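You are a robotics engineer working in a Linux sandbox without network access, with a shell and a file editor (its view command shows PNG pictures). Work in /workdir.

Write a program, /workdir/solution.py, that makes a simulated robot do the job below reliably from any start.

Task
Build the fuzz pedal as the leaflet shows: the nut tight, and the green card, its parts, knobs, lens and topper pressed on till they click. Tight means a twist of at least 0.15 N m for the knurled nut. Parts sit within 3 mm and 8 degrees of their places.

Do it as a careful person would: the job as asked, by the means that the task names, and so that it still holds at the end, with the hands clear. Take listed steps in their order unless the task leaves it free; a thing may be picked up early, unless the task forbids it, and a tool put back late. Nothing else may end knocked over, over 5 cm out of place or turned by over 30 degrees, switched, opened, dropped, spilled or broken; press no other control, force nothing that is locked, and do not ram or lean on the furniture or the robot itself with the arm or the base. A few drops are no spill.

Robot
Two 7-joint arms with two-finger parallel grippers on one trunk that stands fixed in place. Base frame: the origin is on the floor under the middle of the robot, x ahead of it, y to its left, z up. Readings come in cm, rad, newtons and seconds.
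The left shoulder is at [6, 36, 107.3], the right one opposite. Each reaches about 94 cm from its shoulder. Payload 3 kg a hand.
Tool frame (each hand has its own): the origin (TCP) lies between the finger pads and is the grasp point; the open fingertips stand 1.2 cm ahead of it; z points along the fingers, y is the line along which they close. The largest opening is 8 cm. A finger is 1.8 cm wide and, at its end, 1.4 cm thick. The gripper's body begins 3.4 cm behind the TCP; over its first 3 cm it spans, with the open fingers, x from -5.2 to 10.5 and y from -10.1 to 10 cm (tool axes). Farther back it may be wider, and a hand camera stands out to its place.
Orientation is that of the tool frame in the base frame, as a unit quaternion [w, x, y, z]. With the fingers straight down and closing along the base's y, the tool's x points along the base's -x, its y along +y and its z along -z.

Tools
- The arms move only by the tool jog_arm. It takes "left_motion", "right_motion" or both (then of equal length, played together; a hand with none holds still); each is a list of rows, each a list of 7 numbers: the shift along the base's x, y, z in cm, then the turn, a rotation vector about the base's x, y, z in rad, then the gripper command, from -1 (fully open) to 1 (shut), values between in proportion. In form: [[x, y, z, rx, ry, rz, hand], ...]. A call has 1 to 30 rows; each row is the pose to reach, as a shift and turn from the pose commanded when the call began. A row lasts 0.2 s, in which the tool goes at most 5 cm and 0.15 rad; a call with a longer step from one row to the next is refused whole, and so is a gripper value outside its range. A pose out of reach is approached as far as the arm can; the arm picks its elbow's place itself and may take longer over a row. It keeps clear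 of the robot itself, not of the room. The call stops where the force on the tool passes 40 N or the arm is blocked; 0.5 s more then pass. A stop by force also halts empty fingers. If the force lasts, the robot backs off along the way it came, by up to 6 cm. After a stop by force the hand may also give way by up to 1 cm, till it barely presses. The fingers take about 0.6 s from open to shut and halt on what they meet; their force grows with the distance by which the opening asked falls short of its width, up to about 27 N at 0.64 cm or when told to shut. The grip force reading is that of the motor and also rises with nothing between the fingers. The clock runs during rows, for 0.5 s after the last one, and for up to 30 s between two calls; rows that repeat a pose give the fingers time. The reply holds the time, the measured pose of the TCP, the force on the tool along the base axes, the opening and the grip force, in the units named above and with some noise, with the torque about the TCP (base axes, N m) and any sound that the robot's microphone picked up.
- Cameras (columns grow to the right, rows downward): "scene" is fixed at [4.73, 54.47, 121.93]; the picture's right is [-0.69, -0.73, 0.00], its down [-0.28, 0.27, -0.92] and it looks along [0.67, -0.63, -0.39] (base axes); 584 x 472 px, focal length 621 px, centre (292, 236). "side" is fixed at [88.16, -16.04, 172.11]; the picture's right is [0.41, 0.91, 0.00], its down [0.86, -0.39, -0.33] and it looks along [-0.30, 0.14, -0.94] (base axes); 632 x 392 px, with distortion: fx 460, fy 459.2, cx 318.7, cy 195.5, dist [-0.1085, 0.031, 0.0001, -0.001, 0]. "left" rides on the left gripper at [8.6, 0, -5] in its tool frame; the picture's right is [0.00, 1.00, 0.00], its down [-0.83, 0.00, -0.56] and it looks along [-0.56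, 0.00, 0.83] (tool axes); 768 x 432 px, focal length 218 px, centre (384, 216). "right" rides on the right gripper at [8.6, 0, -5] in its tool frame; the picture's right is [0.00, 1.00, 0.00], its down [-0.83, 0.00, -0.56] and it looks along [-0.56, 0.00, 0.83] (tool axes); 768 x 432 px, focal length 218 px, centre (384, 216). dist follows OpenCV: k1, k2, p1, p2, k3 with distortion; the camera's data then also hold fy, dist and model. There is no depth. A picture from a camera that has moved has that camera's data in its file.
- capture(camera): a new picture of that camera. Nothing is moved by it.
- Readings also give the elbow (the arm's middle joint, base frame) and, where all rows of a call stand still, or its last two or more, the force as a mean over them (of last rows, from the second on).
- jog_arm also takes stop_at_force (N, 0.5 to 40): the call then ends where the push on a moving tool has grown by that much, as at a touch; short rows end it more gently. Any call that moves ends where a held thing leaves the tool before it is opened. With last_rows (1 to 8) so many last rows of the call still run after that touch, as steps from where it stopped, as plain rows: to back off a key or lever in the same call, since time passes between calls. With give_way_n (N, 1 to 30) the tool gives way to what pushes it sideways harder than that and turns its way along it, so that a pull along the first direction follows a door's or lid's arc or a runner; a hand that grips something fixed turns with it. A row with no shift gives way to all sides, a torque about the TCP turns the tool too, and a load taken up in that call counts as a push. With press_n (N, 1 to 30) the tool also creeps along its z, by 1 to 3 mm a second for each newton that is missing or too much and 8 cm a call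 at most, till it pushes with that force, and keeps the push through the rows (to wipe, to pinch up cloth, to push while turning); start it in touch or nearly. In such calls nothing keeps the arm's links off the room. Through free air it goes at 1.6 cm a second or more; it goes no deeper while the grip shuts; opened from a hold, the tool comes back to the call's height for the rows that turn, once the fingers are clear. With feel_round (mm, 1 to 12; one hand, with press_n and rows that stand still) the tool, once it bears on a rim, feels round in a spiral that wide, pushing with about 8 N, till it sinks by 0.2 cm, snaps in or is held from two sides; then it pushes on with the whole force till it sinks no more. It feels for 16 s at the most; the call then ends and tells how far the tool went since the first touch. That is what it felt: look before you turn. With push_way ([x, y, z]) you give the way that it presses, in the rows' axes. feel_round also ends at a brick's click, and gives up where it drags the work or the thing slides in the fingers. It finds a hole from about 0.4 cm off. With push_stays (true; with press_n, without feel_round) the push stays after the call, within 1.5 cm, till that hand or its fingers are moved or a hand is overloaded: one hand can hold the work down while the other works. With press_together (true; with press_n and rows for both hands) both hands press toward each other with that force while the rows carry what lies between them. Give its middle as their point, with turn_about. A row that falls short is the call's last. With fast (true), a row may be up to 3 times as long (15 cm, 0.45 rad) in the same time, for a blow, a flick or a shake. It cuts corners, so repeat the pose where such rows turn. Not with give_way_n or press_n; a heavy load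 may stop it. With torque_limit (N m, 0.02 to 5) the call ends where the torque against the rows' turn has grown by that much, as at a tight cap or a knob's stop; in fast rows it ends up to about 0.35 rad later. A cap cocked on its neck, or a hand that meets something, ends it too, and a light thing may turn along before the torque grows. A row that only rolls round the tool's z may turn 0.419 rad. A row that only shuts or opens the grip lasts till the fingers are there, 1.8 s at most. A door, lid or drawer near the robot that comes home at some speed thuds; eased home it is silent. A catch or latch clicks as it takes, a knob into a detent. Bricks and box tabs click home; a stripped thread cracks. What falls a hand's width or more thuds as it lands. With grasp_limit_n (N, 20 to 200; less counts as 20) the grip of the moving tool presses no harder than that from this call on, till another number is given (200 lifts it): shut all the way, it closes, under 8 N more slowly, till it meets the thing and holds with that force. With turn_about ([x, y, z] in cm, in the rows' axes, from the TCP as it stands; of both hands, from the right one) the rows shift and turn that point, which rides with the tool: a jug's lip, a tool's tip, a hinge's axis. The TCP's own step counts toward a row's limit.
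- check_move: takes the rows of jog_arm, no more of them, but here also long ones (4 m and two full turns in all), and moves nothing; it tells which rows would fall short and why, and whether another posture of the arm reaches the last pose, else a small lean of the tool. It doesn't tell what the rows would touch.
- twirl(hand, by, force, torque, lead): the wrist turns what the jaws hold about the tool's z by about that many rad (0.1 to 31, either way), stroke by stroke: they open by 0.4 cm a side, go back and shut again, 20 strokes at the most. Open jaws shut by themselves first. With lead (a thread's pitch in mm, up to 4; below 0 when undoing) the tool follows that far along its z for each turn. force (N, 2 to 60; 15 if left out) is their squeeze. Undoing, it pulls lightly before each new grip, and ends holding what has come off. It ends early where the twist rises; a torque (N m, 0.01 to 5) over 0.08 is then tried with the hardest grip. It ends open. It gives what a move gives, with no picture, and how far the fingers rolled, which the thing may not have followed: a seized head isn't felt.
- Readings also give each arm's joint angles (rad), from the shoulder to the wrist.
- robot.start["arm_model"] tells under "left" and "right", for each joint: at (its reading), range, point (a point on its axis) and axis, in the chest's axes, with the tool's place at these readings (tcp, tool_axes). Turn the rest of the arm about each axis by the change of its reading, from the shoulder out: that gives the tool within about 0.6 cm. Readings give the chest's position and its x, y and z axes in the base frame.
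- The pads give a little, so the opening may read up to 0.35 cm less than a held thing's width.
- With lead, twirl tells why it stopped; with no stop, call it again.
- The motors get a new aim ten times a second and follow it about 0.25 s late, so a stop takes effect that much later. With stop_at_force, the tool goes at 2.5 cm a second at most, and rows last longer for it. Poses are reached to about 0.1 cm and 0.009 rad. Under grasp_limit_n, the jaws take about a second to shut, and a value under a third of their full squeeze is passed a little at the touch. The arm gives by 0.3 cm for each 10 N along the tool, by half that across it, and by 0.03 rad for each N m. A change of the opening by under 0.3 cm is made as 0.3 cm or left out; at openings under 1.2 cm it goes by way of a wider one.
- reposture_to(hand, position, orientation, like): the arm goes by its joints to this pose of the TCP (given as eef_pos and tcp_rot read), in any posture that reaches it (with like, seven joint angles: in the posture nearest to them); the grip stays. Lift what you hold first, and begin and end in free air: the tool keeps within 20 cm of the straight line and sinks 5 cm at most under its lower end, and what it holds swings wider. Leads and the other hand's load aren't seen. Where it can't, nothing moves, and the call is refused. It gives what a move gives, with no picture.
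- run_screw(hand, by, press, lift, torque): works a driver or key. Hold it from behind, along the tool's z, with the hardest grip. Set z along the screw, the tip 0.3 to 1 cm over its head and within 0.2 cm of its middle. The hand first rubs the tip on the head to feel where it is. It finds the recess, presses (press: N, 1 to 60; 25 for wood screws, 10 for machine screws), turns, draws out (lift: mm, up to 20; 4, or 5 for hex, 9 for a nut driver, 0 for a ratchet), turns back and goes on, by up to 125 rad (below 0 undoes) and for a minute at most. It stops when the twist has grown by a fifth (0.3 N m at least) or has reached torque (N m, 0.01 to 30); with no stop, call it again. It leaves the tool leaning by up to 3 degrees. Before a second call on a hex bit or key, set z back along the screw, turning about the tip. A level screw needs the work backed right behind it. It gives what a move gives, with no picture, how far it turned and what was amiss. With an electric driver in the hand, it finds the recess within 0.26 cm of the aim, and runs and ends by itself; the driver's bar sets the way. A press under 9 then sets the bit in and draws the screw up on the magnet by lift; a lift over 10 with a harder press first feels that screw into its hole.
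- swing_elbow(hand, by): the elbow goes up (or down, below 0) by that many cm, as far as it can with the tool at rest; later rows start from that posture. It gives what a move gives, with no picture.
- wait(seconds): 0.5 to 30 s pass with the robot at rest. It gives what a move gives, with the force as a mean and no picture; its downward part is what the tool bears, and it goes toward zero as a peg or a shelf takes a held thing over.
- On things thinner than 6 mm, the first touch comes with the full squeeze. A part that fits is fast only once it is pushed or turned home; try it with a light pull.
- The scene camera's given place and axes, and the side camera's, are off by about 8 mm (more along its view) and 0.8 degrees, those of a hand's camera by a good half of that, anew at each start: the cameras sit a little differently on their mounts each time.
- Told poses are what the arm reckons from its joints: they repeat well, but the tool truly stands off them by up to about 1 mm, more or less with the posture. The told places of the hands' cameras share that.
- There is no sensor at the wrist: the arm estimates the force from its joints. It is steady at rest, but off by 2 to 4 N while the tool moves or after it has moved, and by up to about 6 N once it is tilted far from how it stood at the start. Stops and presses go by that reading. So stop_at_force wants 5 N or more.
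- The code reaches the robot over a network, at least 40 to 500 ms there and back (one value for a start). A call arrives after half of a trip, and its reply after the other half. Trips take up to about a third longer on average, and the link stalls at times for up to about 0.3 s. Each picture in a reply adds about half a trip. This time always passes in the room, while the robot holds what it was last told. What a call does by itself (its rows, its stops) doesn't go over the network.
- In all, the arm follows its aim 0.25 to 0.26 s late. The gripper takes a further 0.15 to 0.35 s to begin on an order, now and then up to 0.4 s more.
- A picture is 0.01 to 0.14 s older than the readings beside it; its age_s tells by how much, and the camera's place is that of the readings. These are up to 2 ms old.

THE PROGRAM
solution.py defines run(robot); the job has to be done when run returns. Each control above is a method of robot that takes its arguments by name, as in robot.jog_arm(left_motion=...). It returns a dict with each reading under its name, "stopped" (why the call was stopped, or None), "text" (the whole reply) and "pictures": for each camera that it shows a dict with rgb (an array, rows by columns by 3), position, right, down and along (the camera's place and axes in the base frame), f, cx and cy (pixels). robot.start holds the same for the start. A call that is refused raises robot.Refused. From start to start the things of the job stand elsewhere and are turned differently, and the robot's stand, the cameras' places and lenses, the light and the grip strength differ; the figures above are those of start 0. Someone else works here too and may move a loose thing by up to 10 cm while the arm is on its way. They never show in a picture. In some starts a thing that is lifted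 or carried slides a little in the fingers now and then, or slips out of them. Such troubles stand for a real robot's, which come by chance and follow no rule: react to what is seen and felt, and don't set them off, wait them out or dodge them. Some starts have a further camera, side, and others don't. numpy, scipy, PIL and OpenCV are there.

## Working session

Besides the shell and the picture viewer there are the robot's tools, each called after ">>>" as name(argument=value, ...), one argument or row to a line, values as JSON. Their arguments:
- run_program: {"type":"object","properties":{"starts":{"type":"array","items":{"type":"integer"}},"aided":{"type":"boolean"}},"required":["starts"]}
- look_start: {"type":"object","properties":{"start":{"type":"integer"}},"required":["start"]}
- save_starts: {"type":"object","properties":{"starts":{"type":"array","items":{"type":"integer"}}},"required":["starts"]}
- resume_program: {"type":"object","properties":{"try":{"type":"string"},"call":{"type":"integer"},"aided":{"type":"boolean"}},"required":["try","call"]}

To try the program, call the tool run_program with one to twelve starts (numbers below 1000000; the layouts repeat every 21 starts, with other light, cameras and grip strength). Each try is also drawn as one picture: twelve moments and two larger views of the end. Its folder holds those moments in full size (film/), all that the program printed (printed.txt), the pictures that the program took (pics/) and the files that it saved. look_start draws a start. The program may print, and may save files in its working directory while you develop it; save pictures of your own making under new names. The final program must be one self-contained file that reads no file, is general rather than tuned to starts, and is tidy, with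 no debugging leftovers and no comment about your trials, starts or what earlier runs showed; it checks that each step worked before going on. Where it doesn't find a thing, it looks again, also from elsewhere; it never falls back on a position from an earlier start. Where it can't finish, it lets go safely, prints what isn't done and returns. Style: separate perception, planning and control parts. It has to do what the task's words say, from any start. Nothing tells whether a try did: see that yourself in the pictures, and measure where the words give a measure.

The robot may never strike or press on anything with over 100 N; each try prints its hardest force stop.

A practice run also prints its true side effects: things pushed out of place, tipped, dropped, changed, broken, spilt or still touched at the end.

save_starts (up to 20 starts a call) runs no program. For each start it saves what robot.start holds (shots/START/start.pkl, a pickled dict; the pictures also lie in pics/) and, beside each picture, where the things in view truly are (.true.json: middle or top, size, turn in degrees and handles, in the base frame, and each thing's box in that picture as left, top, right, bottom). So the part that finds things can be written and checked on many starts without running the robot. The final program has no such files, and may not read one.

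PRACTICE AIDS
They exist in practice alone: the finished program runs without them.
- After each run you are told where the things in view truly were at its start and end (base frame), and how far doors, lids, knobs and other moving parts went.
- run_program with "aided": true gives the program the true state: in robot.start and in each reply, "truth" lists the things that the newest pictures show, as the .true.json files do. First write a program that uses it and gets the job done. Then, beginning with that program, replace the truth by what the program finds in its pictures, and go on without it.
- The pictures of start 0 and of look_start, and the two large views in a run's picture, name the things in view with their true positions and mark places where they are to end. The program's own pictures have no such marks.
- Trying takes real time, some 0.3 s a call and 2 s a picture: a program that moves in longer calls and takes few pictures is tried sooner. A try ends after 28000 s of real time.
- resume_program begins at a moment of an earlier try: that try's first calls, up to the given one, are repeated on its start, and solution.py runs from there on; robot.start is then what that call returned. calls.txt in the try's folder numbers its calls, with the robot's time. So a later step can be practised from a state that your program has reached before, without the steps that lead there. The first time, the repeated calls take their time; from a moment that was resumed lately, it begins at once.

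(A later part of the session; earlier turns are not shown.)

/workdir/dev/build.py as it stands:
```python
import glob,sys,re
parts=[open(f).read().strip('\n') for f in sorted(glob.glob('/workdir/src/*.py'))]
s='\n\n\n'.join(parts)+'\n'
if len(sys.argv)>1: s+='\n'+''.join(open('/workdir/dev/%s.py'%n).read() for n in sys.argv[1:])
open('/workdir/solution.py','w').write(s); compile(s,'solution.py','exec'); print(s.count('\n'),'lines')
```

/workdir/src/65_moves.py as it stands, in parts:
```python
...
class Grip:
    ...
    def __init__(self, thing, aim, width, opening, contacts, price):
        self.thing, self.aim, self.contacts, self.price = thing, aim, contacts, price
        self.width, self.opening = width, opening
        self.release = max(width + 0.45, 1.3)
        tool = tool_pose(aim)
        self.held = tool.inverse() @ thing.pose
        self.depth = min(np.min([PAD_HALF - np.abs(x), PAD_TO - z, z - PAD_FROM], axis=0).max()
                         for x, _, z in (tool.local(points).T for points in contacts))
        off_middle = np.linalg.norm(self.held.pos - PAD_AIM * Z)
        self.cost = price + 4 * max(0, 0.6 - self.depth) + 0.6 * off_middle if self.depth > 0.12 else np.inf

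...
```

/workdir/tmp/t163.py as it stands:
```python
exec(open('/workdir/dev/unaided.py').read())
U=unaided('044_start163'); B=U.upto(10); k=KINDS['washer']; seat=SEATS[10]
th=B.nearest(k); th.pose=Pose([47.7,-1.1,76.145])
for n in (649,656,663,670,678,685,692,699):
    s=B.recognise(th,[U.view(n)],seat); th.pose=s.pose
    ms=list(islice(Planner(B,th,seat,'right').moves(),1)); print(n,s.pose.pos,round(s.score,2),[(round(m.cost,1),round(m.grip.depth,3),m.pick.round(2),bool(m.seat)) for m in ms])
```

```bash
cd /workdir && cat src/45_match.py
```

```text
CLEAR, SURE, LIKELY, FAINT = 0.5, 0.3, 0.18, 0.05  # how well a model matches the pictures


class Thing:
    """A part as it was last seen."""

    def __init__(self, kind, pose, score=0.0):
        self.kind, self.pose, self.score = kind, pose, score
        self.views, self.failures, self.setbacks = [], [], 0
        self.sank = self.clicked = False
        self.certain = score > CLEAR  # it has been seen clearly, or held
        self.hemmed_in = 0  # how often no way to take it was found
        self.least = LIKELY  # the score that it needs to count as seen

    @property
    def level(self):
        return degrees_apart(self.pose.rot, levelled(self.kind, self.pose.rot)) < (4 if self.kind.large else 7)

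    def agrees_with(self, other):
        return (np.linalg.norm(self.pose.pos - other.pose.pos) < 0.3
                and degrees_apart(self.kind.twin(self.pose.rot, other.pose.rot), other.pose.rot) < 12)


def resting_turns(kind):
    """The ways a small part may lie on a level top."""
    def around(rot, span):
        return [spin(yaw) @ rot for yaw in range(0, span, 15)]

    if not kind.round:
        rolls = 180 if kind.blank or kind.either_way_up else 360
        lying = [rot for roll in range(0, rolls, 90) for rot in around(spin(roll, X), 360 if kind.keyed else 180)]
        return lying + [rot for end in (90, -90)[:1 + kind.keyed] for rot in around(spin(end, Y), rolls)]
    turns = around(np.eye(3), 360) if kind.keyed else [np.eye(3)]
    if not kind.either_way_up:
        turns.append(spin(180, X))
    if kind.size[2] > 0.25 * kind.size[0]:
        turns += [rot for roll in ((0, 90, 180, 270) if kind.keyed else (0,))
                  for rot in around(spin(90, Y) @ spin(roll), 180 if kind.either_way_up else 360)]
    return turns


def levelled(kind, rot):
    """The turn into which a part falls from this one when it is let go on a level top; a large one is laid upright."""
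    now = rot[:, 2 if kind.round or kind.large else np.abs(rot[2]).argmax()]
    if kind.large:
        then = Z
    elif kind.round and abs(now[2]) < np.cos(np.arctan2(kind.size[0], kind.size[2])):
        then = unit(now * [1, 1, 0])
    else:
        then = Z * np.sign(now[2])
    return turn(unit(np.cross(now, then) + 1e-12) * np.radians(angle_between(now, then))) @ rot


def settle(kind, rot, places, ground):
    """The height of a turned part's middle at each place, and whether a step would prop it up there."""
    skin = kind.skin @ rot.T
    skin = skin[skin[:, 2] < skin[:, 2].min() + 1.3]
    skin = skin[np.argsort(skin[:, 2])][::1 + len(skin) // 150]
    inset = skin[:, :2] * (1 - 0.17 / np.maximum(np.linalg.norm(skin[:, :2], axis=1, keepdims=True), 0.17))
    under = ground.at(places[:, None, :2] + inset)
    heights = (under - skin[:, 2]).max(1)
    above = heights[:, None] + skin[:, 2]
    touching = above - under < 0.25
    step = np.where(touching, under, 0).max(1) - np.where(touching, under, np.inf).min(1)
    beside = (ground.at(places[:, None, :2] + 1.15 * skin[:, :2]) > above).any(1)
    return heights, (step > 0.25) | (beside & (above[:, 0] - under[:, 0] < 0.1))


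def likeness(kind, turns, middles, views, blockers=(), soft=False):
    """Scores poses of a part by the edges and colours in some views; middles holds a row of positions for each turn."""
    turns = np.array(turns)
    anchors = middles[:, middles.shape[1] // 2][:, None]
    sums = {}

    def turned(vectors):
        return vectors @ turns.transpose(0, 2, 1)

    def in_sight(view, points):
        flat = points.reshape(-1, 3)
        hidden = ~view.sees(flat)
        if not kind.plain:
            own = [Pose(anchor[0], rot) for anchor, rot in zip(anchors, turns)]
            hidden |= np.concatenate([kind.shape.hides(pose.local(view.eye.pos), pose.local(row))
                                      for pose, row in zip(own, points)])
        for shape, pose in blockers:
            hidden |= shape.hides(pose.local(view.eye.pos), pose.local(flat), -0.12)
        return ~hidden.reshape(points.shape[:2])

    def gather(name, image, uv, weights, moves, directions=None):
        used = np.arange(len(turns))[:, None], np.argsort(-weights, axis=1)[:, :max(1, (weights > 0).sum(1).max())]
        values = pick_pixels(image, uv[used].astype(np.float32)[:, None] + moves[:, :, None])
        weights, weight = weights[used][..., None].astype(np.float32), weights.sum(1, keepdims=True)
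        if directions is None:
            total = (values @ weights)[..., 0]
        else:  # edges that run only one way, as along a line, count for less
            directions = directions[used].astype(np.float32)
            values = values[..., 0] * directions[:, None, :, 0] + values[..., 1] * directions[:, None, :, 1]
            centred = directions - (directions * weights).sum(1, keepdims=True) / (weight[..., None] + 1e-6)
            total = (values @ weights)[..., 0] - 0.6 * np.linalg.norm(values @ (centred * weights), axis=2)
        old = sums.get(name, (0, 0))
        sums[name] = old[0] + total, old[1] + weight

    def mean(name, prior, doubt):
        total, weight = sums.get(name, (0, 0))
        return (total + prior * doubt) / (weight + doubt)

    samples = kind.shape.samples
    points, tangents, first, second = (turned(samples[:, i:i + 3]) for i in (0, 3, 6, 9))
    points = points + anchors
    painted_on = (samples[:, 6:9] == samples[:, 9:12]).all(1)
    stands_out = kind.tint not in ("light", "blue", "black") and kind.plain
    for view in views:
        scale = view.scale(anchors[0, 0])
        trust = min(scale, 20) / 20
        moves = (view.project(middles) - view.project(anchors)).astype(np.float32)
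        toward = unit(view.eye.pos - points)
        a, b = (first * toward).sum(2), (second * toward).sum(2)
        outline = (a > 0) != (b > 0)
        inner = ramp(np.minimum(a, b), 0.1, 0.4) * np.where(painted_on, 1, 0.5) * (samples[:, 12] == 0)
        uv, n = view.edge_normals(points, tangents)
        length = np.linalg.norm(view.project(points + 0.01 * tangents) - uv, axis=2) / (0.01 * scale)
        weights = trust * in_sight(view, points) * np.minimum(length, 1)
        field = view.soft_edges if soft else view.edges
        gather("edges", field, uv, weights * np.where(outline, 1, inner), moves, doubled(n))
        if stands_out:
            outward = n * np.sign(((uv - view.project(anchors)) * n).sum(2, keepdims=True))
            gather("beyond", view.tint(kind.tint), uv + 2.5 * outward, weights * outline, moves)
        for tint, probes in kind.probes.items():
            spots, normals = turned(probes[:, :3]) + anchors, turned(probes[:, 3:])
            toward = unit(view.eye.pos - spots)
            squareness = (normals * toward).sum(2)
            facing = ramp(squareness, 0.15, 0.5)
            if kind.mirroring:
                facing *= ramp(2 * squareness * normals[..., 2] - toward[..., 2], -0.1, 0.2)
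            gather(tint, view.tint(tint), view.project(spots), trust * facing * in_sight(view, spots), moves)
    marks = sum(0.25 * (mean(tint, 0.4, 0.5) - 0.4) for tint in kind.probes if tint != kind.tint)
    colour = mean(kind.tint, 0.0, 0.5)
    return mean("edges", 0.0, 6.0) * (0.4 + 0.6 * colour) + 0.4 * (colour - 1) - 0.4 * mean("beyond", 0.0, 1.0) + marks


def score_pose(kind, pose, views, blockers=()):
    return float(likeness(kind, [pose.rot], pose.pos[None, None], views, blockers)[0, 0])


def leaning_turns(kind, flat, downhill):
    """The ways a part may lean on a step: with a face on the step's edge, or with an edge of its own on the table."""
    along, turns = np.cross(Z, downhill), []
    for rot in flat:
        own = max((np.cross(Z, way) for way in (*rot.T, *-rot.T) if abs(way[2]) < 0.1), key=lambda hinge: hinge @ along)
        hinges = [along] + [own] * int(own @ along < 0.98 and not (kind.round and abs(rot[2, 2]) > 0.9))
        turns += [spin(degrees, hinge) @ rot for hinge in hinges for degrees in (18, 33, 48)]
    return turns


def tipped_turns(rot):
    """The ways a part may lean on anything at all, having tipped over an edge of the face that it rests on here."""
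    edge = unit(min(rot.T, key=lambda axis: abs(axis[2])) * [1, 1, 0])
    return [spin(yaw) @ spin(degrees, spin(side) @ edge) @ rot
            for yaw, side, degrees in product(range(0, 360, 15), range(0, 360, 90), (20, 35, 50))]


def match_part(kind, turns, near, radius, views, ground, blockers, leans=False, on_step=False):
    """The pose near a point, in one of some turns, in which a part best explains the views."""
    places, starts, found = np.asarray(near) * [1, 1, 0] + grid(radius, max(0.14, radius / 7)), [], []
    for batch in (turns[first:first + 60] for first in range(0, len(turns), 60)):
        heights, propped = map(np.array, zip(*(settle(kind, rot, places, ground) for rot in batch)))
        middles = places + heights[..., None] * Z
        scores = likeness(kind, batch, middles, views, blockers, soft=True) - (on_step & ~propped)
        starts += [(row.max(), Pose(spots[row.argmax()], rot)) for row, spots, rot in zip(scores, middles, batch)]
    starts.sort(key=lambda start: -start[0])
    play = (0.2, 0.2, 0.15, 10, 10, 10) if leans else (0.2, 0.2, 0.04, 0, 0, 10)
    reaches = (2, 2) if kind.radius < 2 else (5, 4, 3, 2, 2)
    for pose in (pose for score, pose in starts[:5] if score > starts[0][0] - 0.25):
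        if kind.radius < 2:
            pose = best_nearby(kind, pose, views, blockers)
        pose, _ = fit(kind.shape, pose, views, play, reaches, blockers=blockers)
        found.append(Thing(kind, pose, score_pose(kind, pose, views, blockers) - 0.04 * leans))
    return max(found, key=lambda thing: thing.score)


def best_nearby(kind, pose, views, blockers):
    turns, places = [spin(by) @ pose.rot for by in (0, -5, 5)], pose.pos + grid(0.15, 0.07)
    scores = likeness(kind, turns, np.tile(places, (len(turns), 1, 1)), views, blockers)
    turned, place = np.unravel_index(scores.argmax(), scores.shape)
    return Pose(places[place], turns[turned])


def colour_patch(kind, near, view):
    """Pixels on the border of a large part's colour round a point, and each pixel's distance from that patch."""
    tidying, size = (cv2.MORPH_OPEN, 9) if kind.plain else (cv2.MORPH_CLOSE, 5)
    coloured = cv2.morphologyEx(view.tint(kind.tint) & view.clear & 128, tidying, np.ones((size, size), np.uint8))
    pieces = [piece[:, 0] for piece in cv2.findContours(coloured, cv2.RETR_EXTERNAL, cv2.CHAIN_APPROX_NONE)[0]]
    spots = [view.on_level(piece, MAT_Z + 2)[:, :2] - near[:2] for piece in pieces]
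    pieces = [piece for piece, spot in zip(pieces, spots)
              if np.ptp(spot, axis=0).max() > 4 and (np.abs(spot.mean(0)) < [8, 13]).all()]
    if not pieces:
        return None
    border = max(pieces, key=len)
    distance = cv2.distanceTransform(cv2.fillConvexPoly(view.clear.copy(), cv2.convexHull(border), 0), cv2.DIST_L2, 5)
    return view, border[::1 + len(border) // 80].astype(float), distance


def cover_patches(kind, patches, start):
    """Moves a large part till it covers the patches and little else. A start holds x, y, z, yaw, pitch and roll."""
    rim = np.vstack([lifted(rim_points(kind.outline, 3.0)[0], z) for z in (-kind.half, kind.half)])

    def posed(values):
        return Pose(values[:3], Rotation.from_euler("ZYX", values[3:], degrees=True).as_matrix())

    def gaps(values):
        pose, parts = posed(values), [(values - start)[4:] * [0.5, 1.5]]
        for view, border, distance in patches:
            hull = cv2.convexHull(view.project(pose(kind.shape.corners[0])).astype(np.float32))[:, 0]
            normals = unit((np.roll(hull, -1, 0) - hull)[:, ::-1] * [1, -1] + 1e-9)
            parts += [np.maximum(((border[:, None] - hull) * normals).sum(2).max(1), 0),
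                      (1.0 if kind.plain else 0.3) * pick_pixels(distance, view.project(pose(rim)))]
        return np.concatenate(parts)

    def slopes(values):
        return np.column_stack([(gaps(values + step) - gaps(values - step)) / (2 * step.max())
                                for step in np.diag(steps)])

    steps = [0.1, 0.1, 0.1, 1, 1, 1]
    return posed(least_squares(gaps, start, slopes, loss="soft_l1", f_scale=2, x_scale=steps, max_nfev=25).x)


def match_tumbled(kind, near, views, blockers):
    """Poses at any attitude in which a large part may lie round a point."""
    patches = [patch for view in views if (patch := colour_patch(kind, near, view))]
    if len(patches) < 2:
        return []
    spots = [view.on_level(border, MAT_Z + 2.5) for view, border, _ in patches]
    spread = sum(np.cov(spot[:, :2].T) for spot in spots)
    middle, yaw = np.median([spot.mean(0) for spot in spots], axis=0), heading(np.linalg.eigh(spread)[1][:, 1])
    body, play = Shape(0.4).prism(kind.outline, -kind.half, kind.half), (0.7, 0.7, 0.7, 8, 8, 8)
    starts = [cover_patches(kind, patches, np.array([*middle, yaw, 0, roll])) for roll in range(0, 180, 15)]
    bodies = [fit(body, start, views, play, (12, 9, 6, 4, 3, 2), blockers=blockers) for start in starts]
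    fits = [fit(kind.shape, pose @ Pose(rot=flip), views, play, (5, 3, 2, 2), blockers=blockers)
            for pose, _ in sorted(bodies, key=lambda result: -result[1])[:4]
            for flip in (np.eye(3), spin(180, X), spin(180, Y), spin(180))]
    return [Thing(kind, pose, max(score_pose(kind, pose, views, blockers), met - 0.35) - 0.04 - 0.1 * (pose.tilt > 125))
            for pose, met in fits]


FLIP = Pose(rot=spin(180, X))


def best_face(pose, views, spots):
    """The view that best shows a part's top or underside, how squarely, and the pose in which that face is the top."""
    faces = [(unit(view.eye.pos - pose.pos) @ end.rot[:, 2] * view.sees(end(spots)).all(), end, view)
             for end in (pose, pose @ FLIP) for view in views]
    return max(faces, key=lambda face: face[0])


def read_print(pose, views):
    """A battery's pose, set right by the face that is best in view: its top alone is printed on."""
    spots = grid(0.8, 0.08) + [-0.4, 0, KINDS["battery"].half]
    facing, end, view = best_face(pose, views, spots)
    if facing < 0.4:
        return pose
    return end if pick_pixels(view.speckle, view.project(end(spots))).mean() > 0.11 else end @ FLIP


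def read_pointer(pose, views):
    """A knob's pose, set right by the end that is best in view: its top has a white line, its underside a dark bore."""
    spokes = np.stack([circle(d, sides=72) for d in np.linspace(0.7, 1.4, 6)], 1)
    facing, end, view = best_face(pose, views, lifted(circle(1.6), POINTER_Z))

    def brightness(spots):
        points = np.concatenate([spots, np.full((*spots.shape[:-1], 1), POINTER_Z)], -1)
        return pick_pixels(view.image, view.project(end(points))).min(-1)

    rays = brightness(spokes).mean(1)
    lines = rays - np.maximum(np.roll(rays, 9), np.roll(rays, -9))
    if facing < 0.4 or lines.max() < 0.1:
        return end @ FLIP if facing >= 0.4 and brightness(circle(0.2)).mean() < 0.7 * np.median(rays) else pose
    end = end @ Pose(rot=spin(5 * lines.argmax()))
    middle, along, across = end.pos, np.linspace(0.27, 0.75, 16), np.linspace(-0.4, 0.4, 41)
    for _ in range(3):
        strips = brightness(np.stack(np.meshgrid(along, across, indexing="ij"), -1))
        level = 0.7 * np.percentile(strips, 25, axis=1, keepdims=True) + 0.3 * strips.max(1, keepdims=True)
        weights = np.maximum(strips - level, 1e-9)
        slope, offset = np.polyfit(along, weights @ across / weights.sum(1), 1)
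        end = end @ Pose(offset * Y, turn(np.arctan(slope) * Z))
    return Pose(middle, end.rot)


READERS = {"battery": read_print, "knob": read_pointer}


def still_there(thing, view):
    """Whether a picture shows a part about where it was last seen."""
    pose, met = fit(thing.kind.shape, thing.pose, [view], (0.15, 0.15, 0.05, 3, 3, 5))
    return met > 0.5 or score_pose(thing.kind, pose, [view]) > min(0.05, thing.score - 0.3)
```

```bash
cd /workdir && cat dev/unaided.py; awk '{t=$2; if (t-p>12) print $0, t-p; p=t}' runs/044_start163/calls.txt | head -30; ls runs/044_start163/pics | awk -F_ '$1>=460 && $1<=500' | grep png | tr '\n' ' '
```

```text
# views of an unaided, untraced run: U=unaided('043_start154'); U.view(502); U.job.bench
exec(open('/workdir/dev/replay_survey.py').read().split("if __name__")[0])
def survey_pics(run):
    d=f'/workdir/runs/{run}'
    fs=sorted([f for f in glob.glob(d+'/pics/*.png') if f.endswith(('left.png','right.png')) and not f.split('/')[-1].startswith('000')],key=lambda f:int(f.split('/')[-1].split('_')[0]))
    out=[]
    for f in fs[:14]:
        s=f.split('_')[-1][:-4]; k=sum(o[0]==s for o in out); out.append((s,f,8.0 if k<4 else 3.0,told(json.load(open(f[:-4]+'.json')))@CAMERA_MOUNT.inverse()))
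    return out
class unaided:
    def __init__(s,run):
        s.run=run; f=f'/workdir/tmp/un_{run}.pkl'; P=lambda p:(p.pos,p.rot)
        if not os.path.exists(f):
            j=replay(run); b=j.bench
            pickle.dump((P(b.mat),P(b.pedal),[(t.kind.name,P(t.pose),t.score) for t in b.loose],{k:(P(h.camera.mount),h.camera.gain) for k,h in j.hands.items()}),open(f,'wb'))
        m,p,l,c=pickle.load(open(f,'rb')); s.bench=b=Bench(Pose(*m)); b.pedal=Pose(*p); b.loose=[Thing(KINDS[n],Pose(*q),sc) for n,q,sc in l]; s.C={}
        for k,(mo,g) in c.items(): s.C[k]=Camera(); s.C[k].mount=Pose(*mo); s.C[k].gain=g
    def view(s,n,opening=8):
        f=glob.glob(f'/workdir/runs/{s.run}/pics/{n:03d}_*.png')[0]; return pic(f,s.C[f.split('_')[-1][:-4]],opening)
    def upto(s,k):
        b=s.bench; b.fitted=[Thing(x.kind,x.pose(x.home or x.rest)) for x in SEATS[:k]]
        for x in SEATS[:k]:
            t=b.nearest(x.kind)
            if t: b.loose.remove(t)
        return b
45 92.4 s jog_arm 34.3
430 908.0 s jog_arm 17.4
431 925.0 s jog_arm 17
734 1673.3 s twirl 12.7
736 1688.3 s twirl 13.4
463_right.png 466_right.png 470_right.png 475_right.png 492_right.png 496_right.png 
```

View /workdir/tmp/b.png

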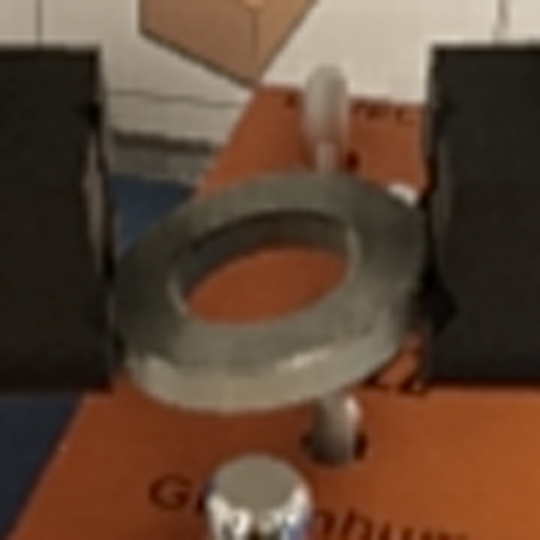

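```bash
cd /workdir && sed -i 's/if self.depth > 0.12 else np.inf/if self.depth > 0.09 else np.inf/' src/65_moves.py && python3 dev/build.py && python3 tmp/t163.py && cat dev/src.py | head -70 && sed -n 1,258p src/40_view.py | grep -n "def \|^class "
```

```text
2308 lines
649 [47.751 -1.094 76.144] 1.09 [(np.float64(2.4), np.float64(0.119), array([47.75, -1.09, 77.32, 60.  ,  0.  ]), True)]
656 [47.734 -1.11  76.142] 1.07 [(np.float64(2.4), np.float64(0.117), array([47.73, -1.11, 77.32, 60.  ,  0.  ]), True)]
663 [47.773 -1.095 76.142] 1.04 [(np.float64(2.4), np.float64(0.117), array([47.77, -1.1 , 77.32, 60.  ,  0.  ]), True)]
670 [47.751 -1.1   76.141] 1.06 [(np.float64(2.4), np.float64(0.116), array([47.75, -1.1 , 77.32, 60.  ,  0.  ]), True)]
678 [47.741 -1.107 76.14 ] 1.03 [(np.float64(2.4), np.float64(0.115), array([47.74, -1.11, 77.32, 60.  ,  0.  ]), True)]
685 [47.761 -1.113 76.142] 1.0 [(np.float64(2.4), np.float64(0.117), array([47.76, -1.11, 77.32, 60.  ,  0.  ]), True)]
692 [47.733 -1.106 76.142] 1.02 [(np.float64(2.4), np.float64(0.117), array([47.73, -1.11, 77.32, 60.  ,  0.  ]), True)]
699 [47.735 -1.115 76.141] 1.05 [(np.float64(2.4), np.float64(0.116), array([47.74, -1.11, 77.32, 60.  ,  0.  ]), True)]
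import glob,pickle,sys,time
for _f in sorted(glob.glob('/workdir/src/*.py')): exec(compile(open(_f).read(),_f,'exec'))
np.set_printoptions(suppress=True,precision=3,linewidth=170)
RUNS=sorted(glob.glob('/workdir/runs/01[78]*/log.pkl'))
def draw(view,items,centre,half=60,k=4,gamma=0.8):
    u,v=view.project(np.array(centre,float)); u,v=int(u)-half,int(v)-half
    a=cv2.copyMakeBorder(view.raw,400,400,400,400,cv2.BORDER_CONSTANT); u=int(np.clip(u,-400,768+400-2*half)); v=int(np.clip(v,-400,432+400-2*half))
    a=a[v+400:v+400+2*half,u+400:u+400+2*half,::-1]
    a=cv2.resize((255*(a/255.)**gamma).astype(np.uint8),None,fx=k,fy=k,interpolation=cv2.INTER_CUBIC)
    for shape,pose,*col in items:
        p,_=visible_samples(shape,pose,view)
        for q in (view.project(p)-[u,v]+.5)*k-.5: cv2.circle(a,tuple((q*16).astype(int).tolist()),18,col[0] if col else (255,0,255),-1,cv2.LINE_AA,4)
    return a[::-1,::-1].copy()
def sheet(ims,cols,out='/workdir/tmp/a.png'):
    ims=list(ims)
    while len(ims)%cols: ims.append(ims[0]*0)
    cv2.imwrite(out,np.vstack([np.hstack(ims[i:i+cols]) for i in range(0,len(ims),cols)]))
def label(a,t,y=14): cv2.putText(a,t,(3,y),0,0.45,(0,0,0),3); cv2.putText(a,t,(3,y),0,0.45,(0,255,255),1); return a
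def told(p):
    u,_,vt=np.linalg.svd(np.column_stack([p['right'],p['down'],p['along']])); return Pose(p['position'],u@vt)
def load(f):
    MT=pickle.load(open('/workdir/tmp/mounts.pkl','rb'))
    log,T,m=pickle.load(open(f,'rb')); C={}
    for s in ('left','right'): C[s]=Camera(); C[s].mount=Pose(*MT[f,s])
    V=[View(p,C[p['side']],told(p)@CAMERA_MOUNT.inverse(),p['width']) for p in log]
    for v,p in zip(V,log): v.tag,v.side,v.at=p['tag'],p['side'],p['at']
    for s in C: balance_colours(C[s],[v for v in V if v.side==s and v.tag in('over','survey')])
    return V,T,m
def ortho(view,c,z,hx,hy,ppc=40,gamma=0.7,ticks=True):
    xs=c[0]+hx-(np.arange(int(2*hx*ppc))+.5)/ppc; ys=c[1]+hy-(np.arange(int(2*hy*ppc))+.5)/ppc
    P=np.stack(np.broadcast_arrays(xs[:,None],ys[None,:],np.float64(z)),-1)
    a=cv2.remap(view.raw,*view.project(P).astype(np.float32).transpose(2,0,1),cv2.INTER_CUBIC)[...,::-1]
    a=np.ascontiguousarray((255*(a/255.)**gamma).astype(np.uint8))
    if ticks:
        for i in range(-int(hx),int(hx)+1):
            for j in range(-int(hy),int(hy)+1):
                cv2.circle(a,(int((hy-j)*ppc),int((hx-i)*ppc)),2 if i==j==0 else 1,(255,0,255),-1)
    return a
def pic(path,camera=None,opening=8,hand=None,mount=None):
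    import json
    p=json.load(open(path[:-4]+'.json')); p['rgb']=cv2.imread(path)[...,::-1].copy()
    return View(p,camera or Camera(),Pose(*hand) if hand else told(p)@(mount or CAMERA_MOUNT).inverse(),opening)
def run_views(run):
    """call number -> View, of a traced run"""
    run='/workdir/runs/'+run
    vs=pickle.load(open(run+'/views.pkl','rb')); d=pickle.load(open(run+'/state_0.pkl','rb')); C={}; M={}
    for s,(m,g,*_) in d['hands'].items(): C[s]=Camera(); C[s].mount=Pose(*m); C[s].gain=g
    if len(vs[0])==3:
        st=pickle.load(open('/workdir/shots/%s/start.pkl'%run.split('start')[1],'rb'))
        for s in C:
            w,x,y,z=st[s+'_tcp_rot']; M[s]=Pose((Pose(st[s+'_eef_pos'],Rotation.from_quat([x,y,z,w]).as_matrix()).inverse()@told(st['pictures'][s])).pos,CAMERA_MOUNT.rot)
    fs=sorted([f for f in glob.glob(run+'/pics/*.png') if f.endswith(('left.png','right.png')) and not f.split('/')[-1].startswith('000')],key=lambda f:int(f.split('/')[-1].split('_')[0]))
    class L(dict):
        def __missing__(s,n):
            i=[v[0] for v in vs].index(n); v=vs[i]; s[n]=pic(fs[i],C[v[1]],v[2],v[3] if len(v)>3 else None,M.get(v[1])); s[n].n=n; s[n].side=v[1]; s[n].truth=v[4] if len(v)>4 else None; return s[n]
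    V=L(); V.list=[v[0] for v in vs]; V.files=fs; V.run=run; return V
def run_bench(run,k):
    d=pickle.load(open(f'/workdir/runs/{run}/state_{k}.pkl','rb')); b=Bench(Pose(*d['mat'])); b.pedal=Pose(*d['pedal']); b.n=d['n']
    b.loose,b.fitted=([Thing(KINDS[n],Pose(*p),s) for n,p,s in d[k]] for k in('loose','fitted')); return b
def bench_at(run,n):
    bs=[run_bench(run,int(f.split('_')[-1][:-4])) for f in glob.glob(f'/workdir/runs/{run}/state_[0-9]*.pkl')]
    return max((b for b in bs if b.n<=n),key=lambda b:b.n)
5:def blur(image, sigma):
9:def pick_pixels(image, uv):
19:def ramp(x, low, high):
23:def doubled(normals):
28:def tint_map(image, name):
43:class Camera:
46:    def __init__(self):
51:class View:
54:    def __init__(self, picture, camera, hand, opening):
59:    def renewed(self, hand=None):
63:    def project(self, points):
67:    def on_level(self, uv, z):
72:    def scale(self, point):
77:    def image(self):
81:    def clear(self):
92:    def sees(self, points):
96:    def edges(self):
105:    def soft_edges(self):
109:    def speckle(self):
114:    def tint(self, name):
119:    def edge_normals(self, points, tangents):
124:    def nearest_edges(self, uv, normals, reach):
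138:def visible_samples(shape, pose, view, blockers=(), masked=True):
153:def measure_edges(shape, pose, view, reach, blockers=(), masked=True):
162:def robust_step(rows, offsets, trusts, reach, play, moved):
173:def fit(shape, pose, views, play, reaches=(4, 3, 2, 2), axes=np.eye(3), blockers=(), masked=True):
192:def edge_scores(shape, pose, shifts, view, field, masked=True):
199:def grid(radius, step, axes=(X, Y)):
205:def calibrate_mount(camera, views):
210:    def fingers(view):
226:def refine_mount(camera, views, solids):
254:def balance_colours(camera, views):
```

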